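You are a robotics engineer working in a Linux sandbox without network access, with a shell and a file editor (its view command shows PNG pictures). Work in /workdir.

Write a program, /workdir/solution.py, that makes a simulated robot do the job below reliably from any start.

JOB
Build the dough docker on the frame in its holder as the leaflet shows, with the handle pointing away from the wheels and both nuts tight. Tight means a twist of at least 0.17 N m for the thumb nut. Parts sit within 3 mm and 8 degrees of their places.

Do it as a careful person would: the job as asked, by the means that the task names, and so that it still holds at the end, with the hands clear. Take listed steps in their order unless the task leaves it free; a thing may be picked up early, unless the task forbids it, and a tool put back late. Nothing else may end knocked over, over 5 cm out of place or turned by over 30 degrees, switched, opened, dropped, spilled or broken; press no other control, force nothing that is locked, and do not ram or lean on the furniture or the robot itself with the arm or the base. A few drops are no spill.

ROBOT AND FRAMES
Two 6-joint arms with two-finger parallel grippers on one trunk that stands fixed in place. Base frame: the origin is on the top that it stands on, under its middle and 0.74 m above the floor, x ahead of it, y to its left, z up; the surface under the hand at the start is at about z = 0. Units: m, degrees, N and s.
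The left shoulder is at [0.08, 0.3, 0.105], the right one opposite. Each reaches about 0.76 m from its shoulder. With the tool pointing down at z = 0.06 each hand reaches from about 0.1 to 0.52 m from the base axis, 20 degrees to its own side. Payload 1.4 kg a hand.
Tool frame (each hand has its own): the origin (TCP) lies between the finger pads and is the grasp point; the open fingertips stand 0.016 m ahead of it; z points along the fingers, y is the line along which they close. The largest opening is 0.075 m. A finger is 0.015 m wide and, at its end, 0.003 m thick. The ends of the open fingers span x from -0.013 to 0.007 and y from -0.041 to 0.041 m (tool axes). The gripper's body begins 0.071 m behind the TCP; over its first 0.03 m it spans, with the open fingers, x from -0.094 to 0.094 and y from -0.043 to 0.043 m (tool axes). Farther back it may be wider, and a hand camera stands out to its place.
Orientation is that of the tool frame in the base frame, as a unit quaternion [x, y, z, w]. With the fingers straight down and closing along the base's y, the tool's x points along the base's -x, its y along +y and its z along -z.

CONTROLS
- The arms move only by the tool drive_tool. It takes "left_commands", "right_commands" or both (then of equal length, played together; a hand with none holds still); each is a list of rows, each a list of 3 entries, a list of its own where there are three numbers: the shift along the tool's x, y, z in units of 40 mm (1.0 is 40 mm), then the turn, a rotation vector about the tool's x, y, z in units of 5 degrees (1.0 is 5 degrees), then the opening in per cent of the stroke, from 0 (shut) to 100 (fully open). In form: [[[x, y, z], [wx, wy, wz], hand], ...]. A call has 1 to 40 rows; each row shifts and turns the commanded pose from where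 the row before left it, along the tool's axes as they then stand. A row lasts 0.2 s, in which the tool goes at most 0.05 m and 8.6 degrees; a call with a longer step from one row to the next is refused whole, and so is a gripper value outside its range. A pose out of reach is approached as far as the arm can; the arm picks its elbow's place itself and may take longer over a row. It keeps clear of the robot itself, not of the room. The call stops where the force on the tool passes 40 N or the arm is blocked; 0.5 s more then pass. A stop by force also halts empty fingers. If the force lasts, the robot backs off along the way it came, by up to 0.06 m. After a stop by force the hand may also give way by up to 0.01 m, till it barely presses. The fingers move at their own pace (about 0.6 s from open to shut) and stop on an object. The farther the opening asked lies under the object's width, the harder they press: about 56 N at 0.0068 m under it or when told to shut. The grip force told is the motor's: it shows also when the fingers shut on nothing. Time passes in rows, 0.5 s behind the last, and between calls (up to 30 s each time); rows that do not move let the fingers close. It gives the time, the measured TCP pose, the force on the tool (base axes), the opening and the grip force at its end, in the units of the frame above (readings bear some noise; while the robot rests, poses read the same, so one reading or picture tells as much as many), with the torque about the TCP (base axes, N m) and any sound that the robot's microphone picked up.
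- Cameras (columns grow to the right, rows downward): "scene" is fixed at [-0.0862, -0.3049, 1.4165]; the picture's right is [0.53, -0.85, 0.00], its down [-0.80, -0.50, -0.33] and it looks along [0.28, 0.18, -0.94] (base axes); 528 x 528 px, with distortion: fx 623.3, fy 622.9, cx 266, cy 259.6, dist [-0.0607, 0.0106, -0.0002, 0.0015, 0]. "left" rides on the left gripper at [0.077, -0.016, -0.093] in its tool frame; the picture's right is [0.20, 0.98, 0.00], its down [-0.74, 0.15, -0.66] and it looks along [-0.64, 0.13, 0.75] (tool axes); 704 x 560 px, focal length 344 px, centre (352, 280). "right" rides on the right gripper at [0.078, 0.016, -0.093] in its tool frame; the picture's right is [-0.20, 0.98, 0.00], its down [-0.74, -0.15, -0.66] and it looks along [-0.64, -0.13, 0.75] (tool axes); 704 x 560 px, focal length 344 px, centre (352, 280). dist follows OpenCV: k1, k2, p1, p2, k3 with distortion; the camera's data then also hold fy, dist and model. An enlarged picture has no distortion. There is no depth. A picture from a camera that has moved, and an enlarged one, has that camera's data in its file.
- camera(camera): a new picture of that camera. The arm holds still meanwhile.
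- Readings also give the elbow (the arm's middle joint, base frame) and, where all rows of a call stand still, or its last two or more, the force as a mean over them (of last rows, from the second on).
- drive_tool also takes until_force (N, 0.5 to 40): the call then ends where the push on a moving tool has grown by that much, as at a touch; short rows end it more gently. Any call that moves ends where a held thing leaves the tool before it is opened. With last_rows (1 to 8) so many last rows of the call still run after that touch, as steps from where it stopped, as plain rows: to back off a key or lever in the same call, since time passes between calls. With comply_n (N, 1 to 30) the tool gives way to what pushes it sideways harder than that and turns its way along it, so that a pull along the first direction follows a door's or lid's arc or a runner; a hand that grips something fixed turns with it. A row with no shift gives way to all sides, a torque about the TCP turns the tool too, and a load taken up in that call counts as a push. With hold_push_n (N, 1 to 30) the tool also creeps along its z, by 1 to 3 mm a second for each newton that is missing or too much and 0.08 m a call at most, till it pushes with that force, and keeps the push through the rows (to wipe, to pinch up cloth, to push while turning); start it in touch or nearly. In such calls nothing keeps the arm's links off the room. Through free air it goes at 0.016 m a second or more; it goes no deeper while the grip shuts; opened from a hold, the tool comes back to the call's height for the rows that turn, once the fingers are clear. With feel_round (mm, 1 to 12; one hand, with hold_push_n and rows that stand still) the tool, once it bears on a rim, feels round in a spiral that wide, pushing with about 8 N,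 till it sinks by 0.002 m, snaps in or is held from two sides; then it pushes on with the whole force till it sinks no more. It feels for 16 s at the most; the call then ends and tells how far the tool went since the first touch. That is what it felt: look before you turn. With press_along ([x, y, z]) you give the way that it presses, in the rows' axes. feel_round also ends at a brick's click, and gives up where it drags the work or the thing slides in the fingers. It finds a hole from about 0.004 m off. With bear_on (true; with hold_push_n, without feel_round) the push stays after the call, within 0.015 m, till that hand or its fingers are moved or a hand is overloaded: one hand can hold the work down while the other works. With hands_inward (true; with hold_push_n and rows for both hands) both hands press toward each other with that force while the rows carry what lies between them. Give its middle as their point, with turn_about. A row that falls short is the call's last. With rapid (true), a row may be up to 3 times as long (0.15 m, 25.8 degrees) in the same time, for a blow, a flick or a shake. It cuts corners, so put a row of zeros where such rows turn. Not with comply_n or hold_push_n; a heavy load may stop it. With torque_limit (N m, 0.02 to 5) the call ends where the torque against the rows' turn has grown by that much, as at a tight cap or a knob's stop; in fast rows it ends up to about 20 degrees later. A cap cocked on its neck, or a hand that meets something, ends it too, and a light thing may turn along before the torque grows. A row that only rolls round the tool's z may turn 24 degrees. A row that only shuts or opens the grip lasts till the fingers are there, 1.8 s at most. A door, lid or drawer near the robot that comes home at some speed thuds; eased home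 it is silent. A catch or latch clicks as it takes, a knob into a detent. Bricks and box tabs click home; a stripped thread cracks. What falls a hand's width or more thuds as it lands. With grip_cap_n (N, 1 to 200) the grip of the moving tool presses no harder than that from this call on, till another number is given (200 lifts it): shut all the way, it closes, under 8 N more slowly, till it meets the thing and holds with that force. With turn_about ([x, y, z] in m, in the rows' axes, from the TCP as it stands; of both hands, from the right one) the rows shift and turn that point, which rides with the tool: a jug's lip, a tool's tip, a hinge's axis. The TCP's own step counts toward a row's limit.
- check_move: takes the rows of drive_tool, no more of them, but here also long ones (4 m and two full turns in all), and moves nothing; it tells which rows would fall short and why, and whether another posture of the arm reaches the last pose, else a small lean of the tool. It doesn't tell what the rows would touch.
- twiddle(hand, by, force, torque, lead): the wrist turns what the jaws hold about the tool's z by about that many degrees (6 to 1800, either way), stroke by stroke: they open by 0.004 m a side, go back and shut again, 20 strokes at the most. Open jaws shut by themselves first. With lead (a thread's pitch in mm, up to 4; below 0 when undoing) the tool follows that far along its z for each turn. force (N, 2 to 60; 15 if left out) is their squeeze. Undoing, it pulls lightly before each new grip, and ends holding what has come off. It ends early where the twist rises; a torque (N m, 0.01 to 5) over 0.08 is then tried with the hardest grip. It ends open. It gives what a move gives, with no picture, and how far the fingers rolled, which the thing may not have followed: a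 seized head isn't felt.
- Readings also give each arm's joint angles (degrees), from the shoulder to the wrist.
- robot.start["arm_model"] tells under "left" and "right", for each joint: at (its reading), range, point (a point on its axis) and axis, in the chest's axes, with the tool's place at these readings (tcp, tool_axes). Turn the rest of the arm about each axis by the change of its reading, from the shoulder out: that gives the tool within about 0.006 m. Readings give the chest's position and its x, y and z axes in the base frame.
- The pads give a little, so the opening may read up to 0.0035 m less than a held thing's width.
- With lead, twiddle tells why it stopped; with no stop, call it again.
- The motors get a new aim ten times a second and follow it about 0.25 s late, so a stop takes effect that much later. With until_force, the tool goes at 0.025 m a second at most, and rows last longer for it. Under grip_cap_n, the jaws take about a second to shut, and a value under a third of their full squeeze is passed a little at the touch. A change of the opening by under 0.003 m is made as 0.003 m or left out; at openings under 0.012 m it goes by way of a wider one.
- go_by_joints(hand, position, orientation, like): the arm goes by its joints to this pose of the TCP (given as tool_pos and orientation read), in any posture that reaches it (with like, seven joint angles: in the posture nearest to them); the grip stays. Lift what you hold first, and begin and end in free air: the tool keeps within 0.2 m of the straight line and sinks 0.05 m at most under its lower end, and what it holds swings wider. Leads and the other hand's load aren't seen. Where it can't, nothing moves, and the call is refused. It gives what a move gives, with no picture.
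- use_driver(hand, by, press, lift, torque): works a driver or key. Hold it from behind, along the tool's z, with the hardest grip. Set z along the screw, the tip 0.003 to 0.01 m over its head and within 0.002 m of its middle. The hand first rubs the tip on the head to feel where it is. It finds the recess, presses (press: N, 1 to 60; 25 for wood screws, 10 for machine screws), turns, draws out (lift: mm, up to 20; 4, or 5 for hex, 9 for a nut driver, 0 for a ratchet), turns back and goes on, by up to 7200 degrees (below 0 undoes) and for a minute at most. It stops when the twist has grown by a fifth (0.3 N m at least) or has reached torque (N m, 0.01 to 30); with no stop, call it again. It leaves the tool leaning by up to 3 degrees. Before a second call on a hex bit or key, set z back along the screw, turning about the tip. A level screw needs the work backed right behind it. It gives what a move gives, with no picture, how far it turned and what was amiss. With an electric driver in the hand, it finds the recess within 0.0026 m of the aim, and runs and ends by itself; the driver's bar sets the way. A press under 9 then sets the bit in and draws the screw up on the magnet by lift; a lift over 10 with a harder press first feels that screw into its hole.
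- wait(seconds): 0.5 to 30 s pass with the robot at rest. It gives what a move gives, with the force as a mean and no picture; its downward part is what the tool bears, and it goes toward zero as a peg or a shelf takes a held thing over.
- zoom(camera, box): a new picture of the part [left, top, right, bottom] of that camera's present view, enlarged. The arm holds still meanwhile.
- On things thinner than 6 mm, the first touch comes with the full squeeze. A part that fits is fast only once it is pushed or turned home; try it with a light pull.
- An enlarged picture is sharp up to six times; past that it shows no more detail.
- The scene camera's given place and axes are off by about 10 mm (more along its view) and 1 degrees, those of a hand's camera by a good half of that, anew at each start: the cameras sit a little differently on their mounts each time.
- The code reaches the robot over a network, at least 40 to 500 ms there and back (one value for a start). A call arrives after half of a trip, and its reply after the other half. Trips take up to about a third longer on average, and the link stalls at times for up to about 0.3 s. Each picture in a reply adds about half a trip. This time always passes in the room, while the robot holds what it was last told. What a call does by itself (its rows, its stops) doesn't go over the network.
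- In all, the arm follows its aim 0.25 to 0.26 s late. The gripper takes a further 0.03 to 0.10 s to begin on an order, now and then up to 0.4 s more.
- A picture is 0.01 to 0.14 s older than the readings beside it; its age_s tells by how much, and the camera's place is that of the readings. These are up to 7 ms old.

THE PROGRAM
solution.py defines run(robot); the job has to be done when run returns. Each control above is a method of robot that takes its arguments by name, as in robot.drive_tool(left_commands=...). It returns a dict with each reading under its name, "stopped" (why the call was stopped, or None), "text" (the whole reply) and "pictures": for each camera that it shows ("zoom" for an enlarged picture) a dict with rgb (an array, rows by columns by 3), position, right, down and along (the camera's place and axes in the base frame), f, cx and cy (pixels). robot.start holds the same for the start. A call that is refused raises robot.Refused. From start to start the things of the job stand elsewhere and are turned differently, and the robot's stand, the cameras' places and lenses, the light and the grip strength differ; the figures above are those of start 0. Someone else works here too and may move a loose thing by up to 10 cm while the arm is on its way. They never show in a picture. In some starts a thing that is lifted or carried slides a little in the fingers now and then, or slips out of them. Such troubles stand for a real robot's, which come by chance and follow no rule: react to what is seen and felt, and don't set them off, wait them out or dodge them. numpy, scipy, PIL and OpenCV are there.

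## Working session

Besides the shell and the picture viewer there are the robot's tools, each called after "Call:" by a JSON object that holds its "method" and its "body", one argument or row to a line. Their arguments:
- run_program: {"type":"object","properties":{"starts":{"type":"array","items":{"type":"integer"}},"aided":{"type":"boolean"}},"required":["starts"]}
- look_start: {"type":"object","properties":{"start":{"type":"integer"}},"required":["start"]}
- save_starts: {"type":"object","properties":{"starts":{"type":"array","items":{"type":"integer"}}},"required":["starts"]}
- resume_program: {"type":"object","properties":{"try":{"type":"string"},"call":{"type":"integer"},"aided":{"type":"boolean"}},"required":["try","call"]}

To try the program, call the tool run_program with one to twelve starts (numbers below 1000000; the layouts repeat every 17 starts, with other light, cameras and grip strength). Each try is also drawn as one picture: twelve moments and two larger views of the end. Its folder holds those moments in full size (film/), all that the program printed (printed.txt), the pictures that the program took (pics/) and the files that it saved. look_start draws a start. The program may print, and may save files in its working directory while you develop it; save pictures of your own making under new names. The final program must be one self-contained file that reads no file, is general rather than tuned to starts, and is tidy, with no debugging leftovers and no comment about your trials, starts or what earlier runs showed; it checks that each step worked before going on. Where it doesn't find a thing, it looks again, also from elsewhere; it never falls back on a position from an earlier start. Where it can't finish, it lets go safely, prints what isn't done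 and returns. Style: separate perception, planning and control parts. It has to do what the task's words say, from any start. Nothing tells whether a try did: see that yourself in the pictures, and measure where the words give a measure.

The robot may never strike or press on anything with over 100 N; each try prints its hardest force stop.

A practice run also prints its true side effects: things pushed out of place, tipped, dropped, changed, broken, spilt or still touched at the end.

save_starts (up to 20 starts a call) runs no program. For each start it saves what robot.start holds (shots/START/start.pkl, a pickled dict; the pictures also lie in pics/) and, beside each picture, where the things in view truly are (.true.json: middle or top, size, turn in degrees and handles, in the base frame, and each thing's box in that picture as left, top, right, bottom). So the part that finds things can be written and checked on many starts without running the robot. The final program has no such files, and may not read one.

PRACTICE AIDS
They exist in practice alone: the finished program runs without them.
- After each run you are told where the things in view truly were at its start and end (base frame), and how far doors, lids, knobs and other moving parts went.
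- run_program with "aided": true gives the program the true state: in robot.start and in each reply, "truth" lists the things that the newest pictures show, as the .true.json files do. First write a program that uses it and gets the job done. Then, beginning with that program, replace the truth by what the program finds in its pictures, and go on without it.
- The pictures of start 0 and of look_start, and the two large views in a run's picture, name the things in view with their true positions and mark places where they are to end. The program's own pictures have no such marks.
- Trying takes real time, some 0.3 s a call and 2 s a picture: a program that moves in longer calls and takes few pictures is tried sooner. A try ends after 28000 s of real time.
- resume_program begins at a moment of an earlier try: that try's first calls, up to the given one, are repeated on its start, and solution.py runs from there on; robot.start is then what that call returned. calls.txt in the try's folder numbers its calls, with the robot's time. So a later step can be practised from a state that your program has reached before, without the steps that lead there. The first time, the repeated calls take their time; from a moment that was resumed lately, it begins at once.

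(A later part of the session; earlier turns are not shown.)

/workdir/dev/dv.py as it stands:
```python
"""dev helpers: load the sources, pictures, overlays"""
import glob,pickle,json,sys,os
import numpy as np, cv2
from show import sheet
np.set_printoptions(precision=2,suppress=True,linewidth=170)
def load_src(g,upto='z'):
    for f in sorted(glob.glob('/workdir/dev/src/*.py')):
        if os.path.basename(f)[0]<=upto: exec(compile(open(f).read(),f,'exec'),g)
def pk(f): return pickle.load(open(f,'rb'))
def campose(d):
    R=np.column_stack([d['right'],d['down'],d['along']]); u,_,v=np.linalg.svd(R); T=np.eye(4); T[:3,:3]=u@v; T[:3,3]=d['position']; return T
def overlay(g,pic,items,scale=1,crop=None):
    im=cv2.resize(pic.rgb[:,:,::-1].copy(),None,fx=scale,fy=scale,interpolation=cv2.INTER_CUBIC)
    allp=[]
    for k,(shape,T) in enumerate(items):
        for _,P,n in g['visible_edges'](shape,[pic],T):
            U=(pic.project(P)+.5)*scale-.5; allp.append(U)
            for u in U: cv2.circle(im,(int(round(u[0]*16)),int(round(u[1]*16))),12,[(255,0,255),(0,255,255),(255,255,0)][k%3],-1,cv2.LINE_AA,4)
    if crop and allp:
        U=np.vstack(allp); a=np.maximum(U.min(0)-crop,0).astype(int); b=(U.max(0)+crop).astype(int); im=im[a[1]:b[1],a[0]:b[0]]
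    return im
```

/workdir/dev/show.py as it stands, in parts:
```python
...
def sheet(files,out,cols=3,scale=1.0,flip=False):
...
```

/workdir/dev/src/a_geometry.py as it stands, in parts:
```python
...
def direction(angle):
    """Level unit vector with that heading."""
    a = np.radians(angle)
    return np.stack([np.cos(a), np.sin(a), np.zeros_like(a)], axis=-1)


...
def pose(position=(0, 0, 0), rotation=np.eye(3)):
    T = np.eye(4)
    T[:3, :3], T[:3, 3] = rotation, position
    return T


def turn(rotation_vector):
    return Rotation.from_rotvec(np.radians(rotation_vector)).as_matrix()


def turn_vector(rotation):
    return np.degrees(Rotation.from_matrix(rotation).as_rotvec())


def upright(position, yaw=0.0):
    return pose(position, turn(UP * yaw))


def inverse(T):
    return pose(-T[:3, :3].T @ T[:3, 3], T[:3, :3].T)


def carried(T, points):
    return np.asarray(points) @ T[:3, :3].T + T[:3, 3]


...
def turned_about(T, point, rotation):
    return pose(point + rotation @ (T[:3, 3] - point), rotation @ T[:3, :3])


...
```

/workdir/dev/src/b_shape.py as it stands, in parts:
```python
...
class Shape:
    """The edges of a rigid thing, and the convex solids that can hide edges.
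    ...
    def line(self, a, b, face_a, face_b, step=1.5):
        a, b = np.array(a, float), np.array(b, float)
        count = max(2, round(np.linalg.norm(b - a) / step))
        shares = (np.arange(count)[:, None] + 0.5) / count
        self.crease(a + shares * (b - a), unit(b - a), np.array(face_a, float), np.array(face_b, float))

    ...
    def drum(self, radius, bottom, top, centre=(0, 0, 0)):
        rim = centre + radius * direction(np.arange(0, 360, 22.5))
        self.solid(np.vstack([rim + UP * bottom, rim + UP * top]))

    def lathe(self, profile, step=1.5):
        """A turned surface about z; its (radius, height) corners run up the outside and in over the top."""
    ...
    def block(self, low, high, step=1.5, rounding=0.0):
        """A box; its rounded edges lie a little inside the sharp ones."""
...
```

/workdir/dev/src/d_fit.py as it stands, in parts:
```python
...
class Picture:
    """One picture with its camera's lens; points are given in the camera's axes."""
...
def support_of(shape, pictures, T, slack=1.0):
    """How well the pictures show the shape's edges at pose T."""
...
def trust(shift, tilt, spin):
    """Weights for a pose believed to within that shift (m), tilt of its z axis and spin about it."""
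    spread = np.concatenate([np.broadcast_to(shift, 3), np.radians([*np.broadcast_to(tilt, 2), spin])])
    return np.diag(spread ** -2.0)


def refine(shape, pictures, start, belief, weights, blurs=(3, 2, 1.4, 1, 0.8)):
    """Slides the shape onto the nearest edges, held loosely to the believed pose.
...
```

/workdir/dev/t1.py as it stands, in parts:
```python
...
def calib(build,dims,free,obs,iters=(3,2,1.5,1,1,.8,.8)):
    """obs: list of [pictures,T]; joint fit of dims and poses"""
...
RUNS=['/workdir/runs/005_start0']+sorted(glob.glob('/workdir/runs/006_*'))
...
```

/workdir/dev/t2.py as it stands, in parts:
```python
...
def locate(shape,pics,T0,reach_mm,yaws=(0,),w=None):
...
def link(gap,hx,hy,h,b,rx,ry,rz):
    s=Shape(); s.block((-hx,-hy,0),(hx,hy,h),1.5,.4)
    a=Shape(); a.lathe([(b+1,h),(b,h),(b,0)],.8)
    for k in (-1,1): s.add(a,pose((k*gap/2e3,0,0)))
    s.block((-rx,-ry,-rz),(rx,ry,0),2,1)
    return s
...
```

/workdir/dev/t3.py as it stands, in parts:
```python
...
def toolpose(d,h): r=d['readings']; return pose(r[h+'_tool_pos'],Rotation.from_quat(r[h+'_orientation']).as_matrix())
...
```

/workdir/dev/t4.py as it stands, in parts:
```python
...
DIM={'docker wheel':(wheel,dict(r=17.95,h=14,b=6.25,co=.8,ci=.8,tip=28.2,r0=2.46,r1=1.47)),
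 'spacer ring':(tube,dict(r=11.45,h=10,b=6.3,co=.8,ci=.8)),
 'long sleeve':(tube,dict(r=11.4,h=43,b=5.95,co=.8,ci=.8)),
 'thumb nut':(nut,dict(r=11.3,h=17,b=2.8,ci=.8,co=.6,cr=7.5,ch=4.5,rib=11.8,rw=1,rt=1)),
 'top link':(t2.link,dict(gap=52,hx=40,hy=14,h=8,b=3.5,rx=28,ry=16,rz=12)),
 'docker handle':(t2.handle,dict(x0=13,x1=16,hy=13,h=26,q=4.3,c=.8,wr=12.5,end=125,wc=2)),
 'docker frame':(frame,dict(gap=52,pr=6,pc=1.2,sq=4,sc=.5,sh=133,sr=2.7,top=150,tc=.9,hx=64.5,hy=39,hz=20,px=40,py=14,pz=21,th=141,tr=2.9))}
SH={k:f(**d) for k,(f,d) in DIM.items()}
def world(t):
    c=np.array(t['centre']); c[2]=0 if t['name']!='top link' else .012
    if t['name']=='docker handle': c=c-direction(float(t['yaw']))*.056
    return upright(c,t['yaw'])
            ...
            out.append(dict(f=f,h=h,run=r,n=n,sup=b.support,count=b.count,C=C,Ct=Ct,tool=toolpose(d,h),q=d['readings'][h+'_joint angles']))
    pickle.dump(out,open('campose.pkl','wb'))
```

View /tmp/a.png

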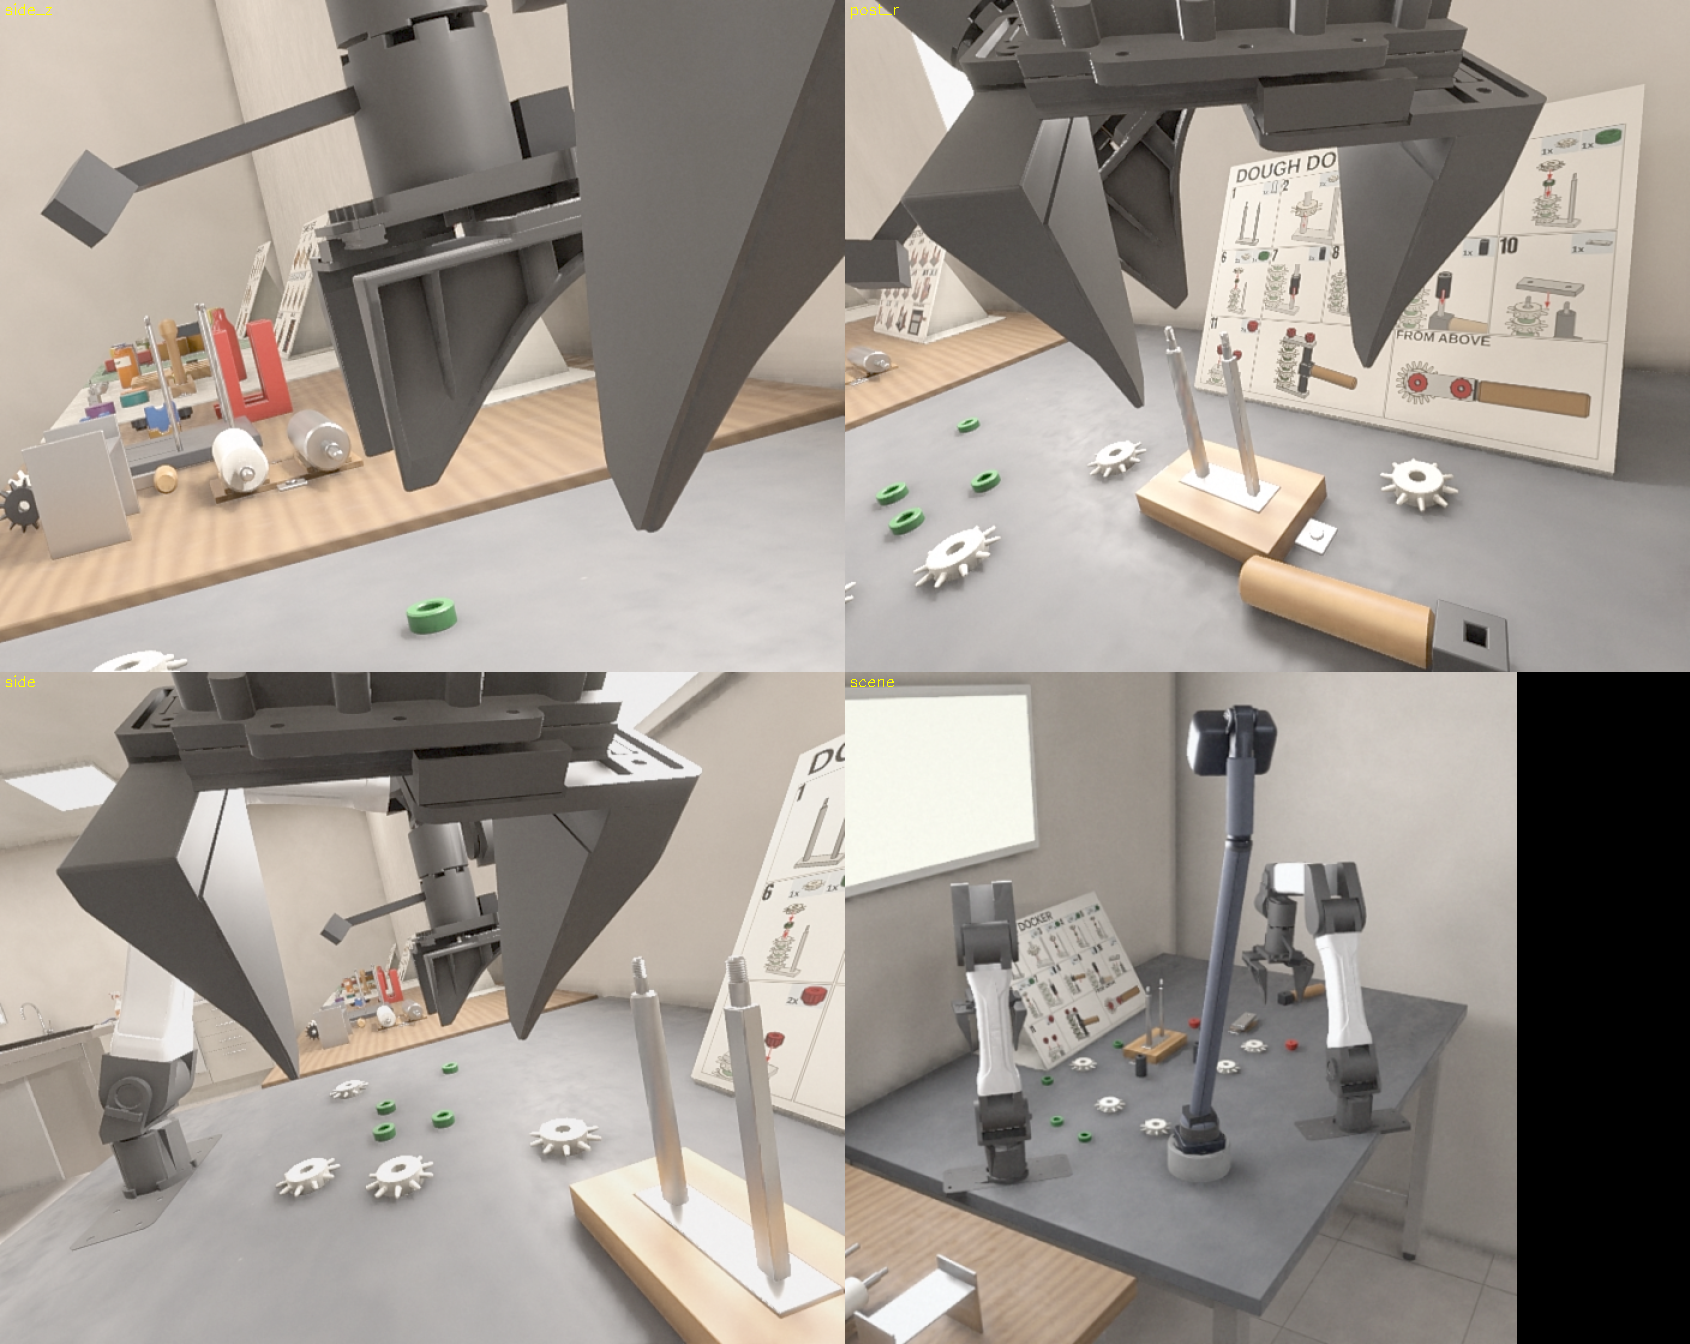

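```bash
cd /workdir/dev; cat > t9.py <<'EOF'
from t4 import *
O=[o for o in pk('campose.pkl') if o['sup']>.55 and '_f' in o['f'].split('/')[-1]]
obs=[];C=[]
build,dims=DIM['docker frame']
for o in O[::2]:
    d=pk(o['f']); F=[t for t in d['truth'] if t['name']=='docker frame']
    if not F: continue
    pics=[Picture.of(d),Picture.of(pk(o['f'].replace('.pkl','_z.pkl')))]
    T=inverse(o['Ct'])@world(F[0]); f=refine(build(**dims),pics,T,T,trust(.003,1,1),(3,2,1.5,1))
    if f.support>.5 and f.count>500: obs.append([pics,f.pose]); C.append((o,world(F[0])))
print(len(obs))
free=[k for k in dims if k not in('top','th')]
d=calib(build,dims,free,obs,(2,1.5,1,1,.8,.8,.8,.8)); print({k:round(float(v),2) for k,v in d.items()})
E=[]
for (pics,T),(o,W) in zip(obs,C):
    e=o['Ct']@T; E.append(np.r_[(carried(e,[0,0,.1])-carried(W,[0,0,.1]))*1e3,turn_vector(e[:3,:3]@W[:3,:3].T),support_of(build(**d),pics,T).support])
print(np.mean(E,0),np.std(E,0))
sheet([('f',overlay(globals(),o[0][1],[(build(**d),o[1])],2,10)) for o in obs[1::4][:6]],'/tmp/a.png',3,.9,1)
EOF
export OMP_NUM_THREADS=1; time python3 t9.py
```

```text
18
{'gap': 52.05, 'pr': 5.91, 'pc': 1.24, 'sq': 4.41, 'sc': 2.35, 'sh': 132.92, 'sr': 2.93, 'top': 150.0, 'tc': 1.04, 'hx': 65.17, 'hy': 40.14, 'hz': 20.25, 'px': 39.82, 'py': 13.8, 'pz': 20.7, 'th': 141.0, 'tr': 2.9}
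[ 0.33 -0.02 -0.55 -0.01  0.03  0.01  0.74] [0.48 0.35 0.44 0.09 0.11 0.12 0.04]
real	0m4.606s
user	0m3.992s
sys	0m0.338s
```

View /tmp/a.png

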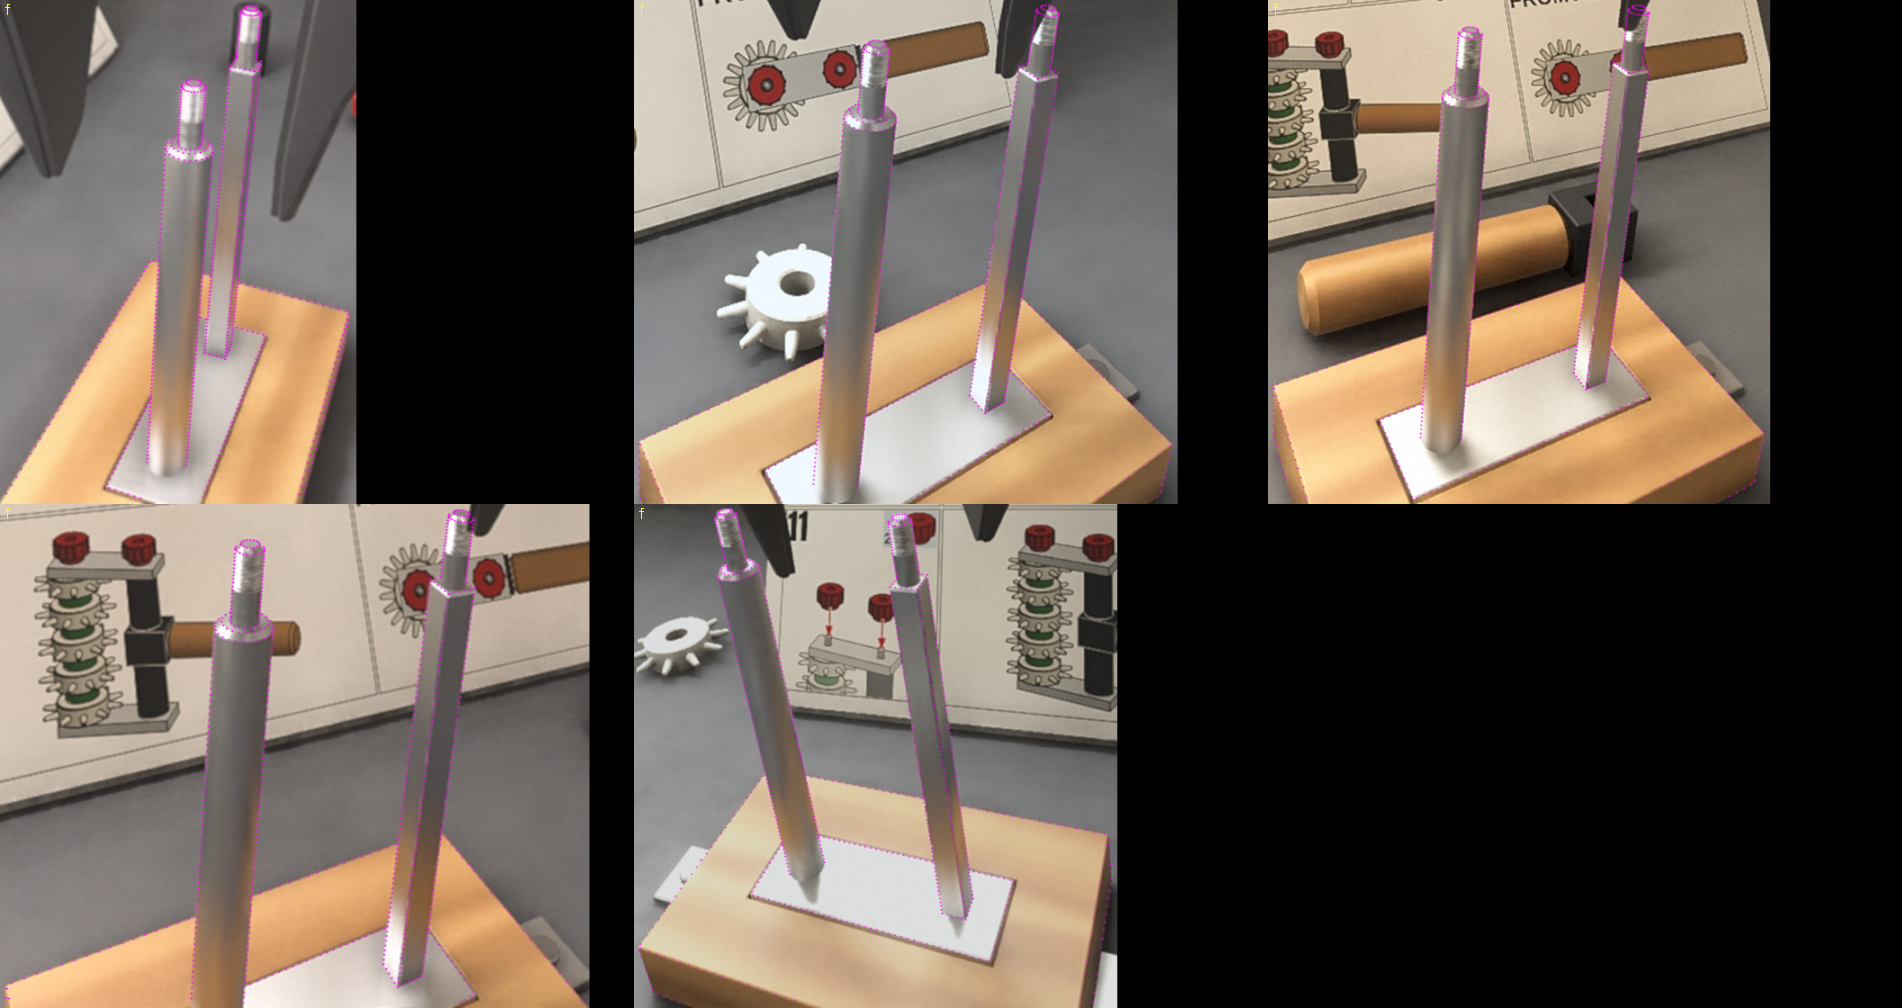

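```bash
cd /workdir/dev; cat > t10.py <<'EOF'
from t4 import *
from t1 import RUNS as R6
import t2
def handle(x0,x1,hy,h,q,c,wr,end,wc,wn,rd):
    s=Shape(); s.block((-x0,-hy,0),(x1,hy,h),1.2,rd)
    for k in range(4):
        o=direction(90.*k); t=np.cross(UP,o)
        s.line(o*(q+c)-t*q+UP*h,o*(q+c)+t*q+UP*h,UP,UP,.8); s.line(o*q-t*q+UP*(h-c),o*q+t*q+UP*(h-c),UP-o,-o,.8)
    a=Shape(); a.lathe([(wr-wn,x1),(wr,x1+wn),(wr,end-wc),(wr-wc,end),(0,end)],2); a.drum(wr-.3,x1+wn,end-wc)
    return s.add(a,pose((0,0,h/2e3),turn(np.array([0,90.,0]))))
def nut(r,h,b,ci,co,cr,ch,rib,rt):
    s=Shape(); s.lathe([(0,0),(cr,0),(cr,ch),(rt,ch),(rt,ch+1)],1); s.lathe([(r,h-co-1),(r,h-co),(r-co,h),(b+ci,h),(b,h-ci),(b,0)],.8); s.drum(r,ch,h-co)
    s.rod((0,0,ch+1),(0,0,h-1.5),rib,rib,.8)
    return s
def go(name,build,dims,free,sets,W,yaws=(0,),reach=25):
    obs=[]
    for files in sets:
        D=[pk(f) for f in files]; pics=[Picture.of(d) for d in D]; C=campose(D[0])
        C=turned_about(C,toolpose(D[0],'right')[:3,3],turn(np.array([2,5.3,-1.])))
        f=t2.locate(build(**dims),pics,inverse(C)@W,reach,yaws); print(files[0],round(f.support,2))
        if f.support>.45: obs.append([pics,f.pose])
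    d=calib(build,dims,free,obs,(4,3,2,1.5,1,1,.8,.8)*2); print(name,{k:round(float(v),2) for k,v in d.items()},[round(support_of(build(**d),*o).support,2) for o in obs])
    return [(name,overlay(globals(),o[0][-1],[(build(**d),o[1])],2,20)) for o in obs[:2]]
if __name__=='__main__':
    ims=go('handle',handle,dict(x0=13,x1=16,hy=13,h=26,q=4.3,c=.8,wr=12.5,end=125,wc=2,wn=2,rd=1),['x0','x1','q','c','wr','end','wn','wc','rd'],[[r+'/link.pkl',r+'/handle_z.pkl'] for r in R6],upright((.413,-.1915,0),98))
    ims+=go('nut',nut,dict(r=11.3,h=17,b=2.8,ci=.8,co=.6,cr=7.5,ch=4.5,rib=11.8,rt=11.5),['b','ci','co','cr','ch','rib','r','rt'],[[r+'/nut_z.pkl'] for r in R6],upright((.501,-.296,0),165))
    ims+=go('link',t2.link,dict(gap=52,hx=40,hy=14,h=8,b=3.5,rx=28,ry=16,rz=12),['hx','hy','h','b','rx','ry','rz'],[[r+'/link_z.pkl'] for r in R6],upright((.345,-.22,.012),-90))
    sheet(ims,'/tmp/a.png',3,.9,1)
EOF
export OMP_NUM_THREADS=1; time python3 t10.py
```

```text
/workdir/runs/005_start0/link.pkl 0.54
/workdir/runs/006_start102/link.pkl 0.54
/workdir/runs/006_start17/link.pkl 0.49
/workdir/runs/006_start34/link.pkl 0.57
/workdir/runs/006_start51/link.pkl 0.54
/workdir/runs/006_start68/link.pkl 0.61
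/workdir/runs/006_start85/link.pkl 0.51Traceback (most recent call last):
  File "/workdir/dev/t10.py", line 25, in <module>
    ims=go('handle',handle,dict(x0=13,x1=16,hy=13,h=26,q=4.3,c=.8,wr=12.5,end=125,wc=2,wn=2,rd=1),['x0','x1','q','c','wr','end','wn','wc','rd'],[[r+'/link.pkl',r+'/handle_z.pkl'] for r in R6],upright((.413,-.1915,0),98))
  File "/workdir/dev/t10.py", line 22, in go
    d=calib(build,dims,free,obs,(4,3,2,1.5,1,1,.8,.8)*2); print(name,{k:round(float(v),2) for k,v in d.items()},[round(support_of(build(**d),*o).support,2) for o in obs])
  File "/workdir/dev/t1.py", line 43, in calib
    D=np.stack([(q.edges(eye)[0]-pts)/e@T[:3,:3].T for q,e in P],1)
                 ~~~~~~~~~~~~~~~^~~~
ValueError: operands could not be broadcast together with shapes (577,3) (575,3) 

real	0m1.795s
user	0m1.620s
sys	0m0.113s
```

View /tmp/a.png

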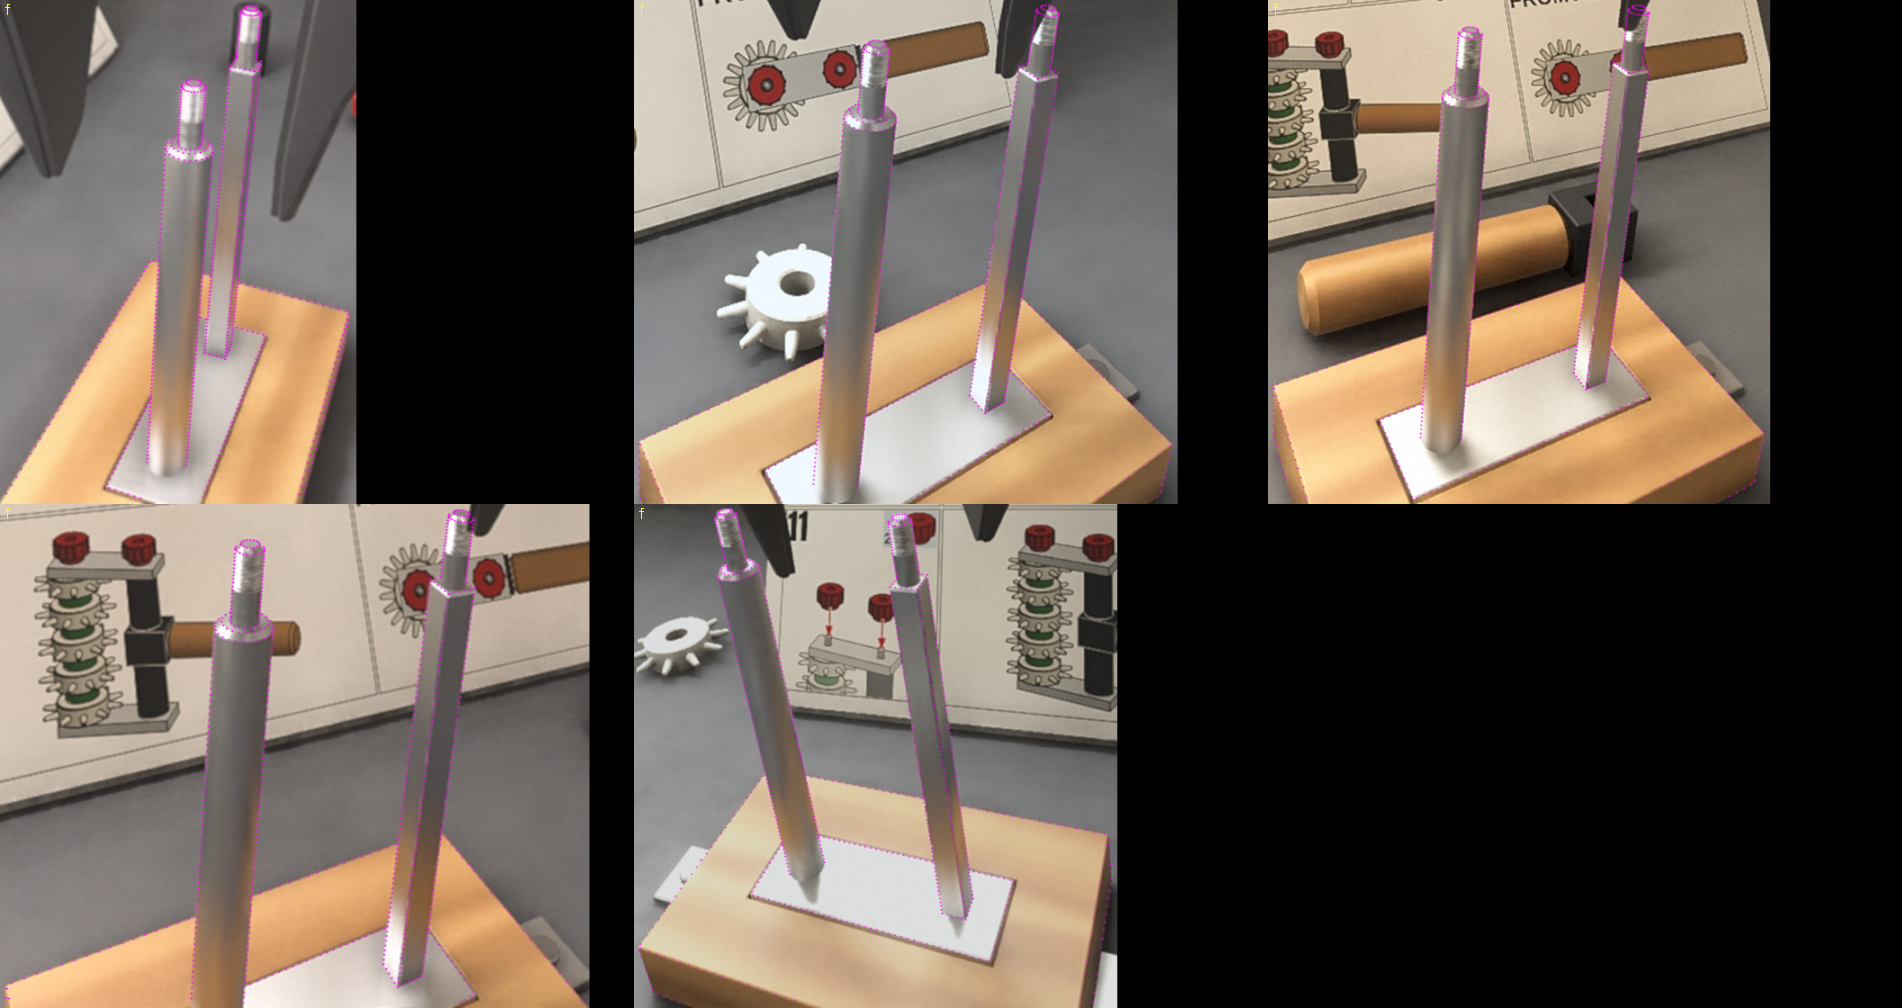

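```bash
cd /workdir/dev; sed -i 's/wc=2,wn=2,rd=1/wc=2.3,wn=2.3,rd=1/' t10.py; export OMP_NUM_THREADS=1; python3 t10.py 2>&1 | grep -v "^/workdir"
```

```text
handle {'x0': 13.72, 'x1': 17.62, 'hy': 13.0, 'h': 26.0, 'q': 4.87, 'c': -0.0, 'wr': 12.73, 'end': 122.7, 'wc': 2.06, 'wn': 1.52, 'rd': 1.59} [0.77, 0.77, 0.69, 0.75, 0.77, 0.77, 0.79]
Traceback (most recent call last):
  File "/workdir/dev/t10.py", line 26, in <module>
    ims+=go('nut',nut,dict(r=11.3,h=17,b=2.8,ci=.8,co=.6,cr=7.5,ch=4.5,rib=11.8,rt=11.5),['b','ci','co','cr','ch','rib','r','rt'],[[r+'/nut_z.pkl'] for r in R6],upright((.501,-.296,0),165))
         ~~^^^^^^^^^^^^^^^^^^^^^^^^^^^^^^^^^^^^^^^^^^^^^^^^^^^^^^^^^^^^^^^^^^^^^^^^^^^^^^^^^^^^^^^^^^^^^^^^^^^^^^^^^^^^^^^^^^^^^^^^^^^^^^^^^^^^^^^^^^^^^^^^^^^^^^^^^^^^^^^^^^^^^^^^^^^^^^^^^^
  File "/workdir/dev/t10.py", line 22, in go
    d=calib(build,dims,free,obs,(4,3,2,1.5,1,1,.8,.8)*2); print(name,{k:round(float(v),2) for k,v in d.items()},[round(support_of(build(**d),*o).support,2) for o in obs])
  File "/workdir/dev/t1.py", line 43, in calib
    D=np.stack([(q.edges(eye)[0]-pts)/e@T[:3,:3].T for q,e in P],1)
                 ~~~~~~~~~~~~~~~^~~~
ValueError: operands could not be broadcast together with shapes (423,3) (421,3) 
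```

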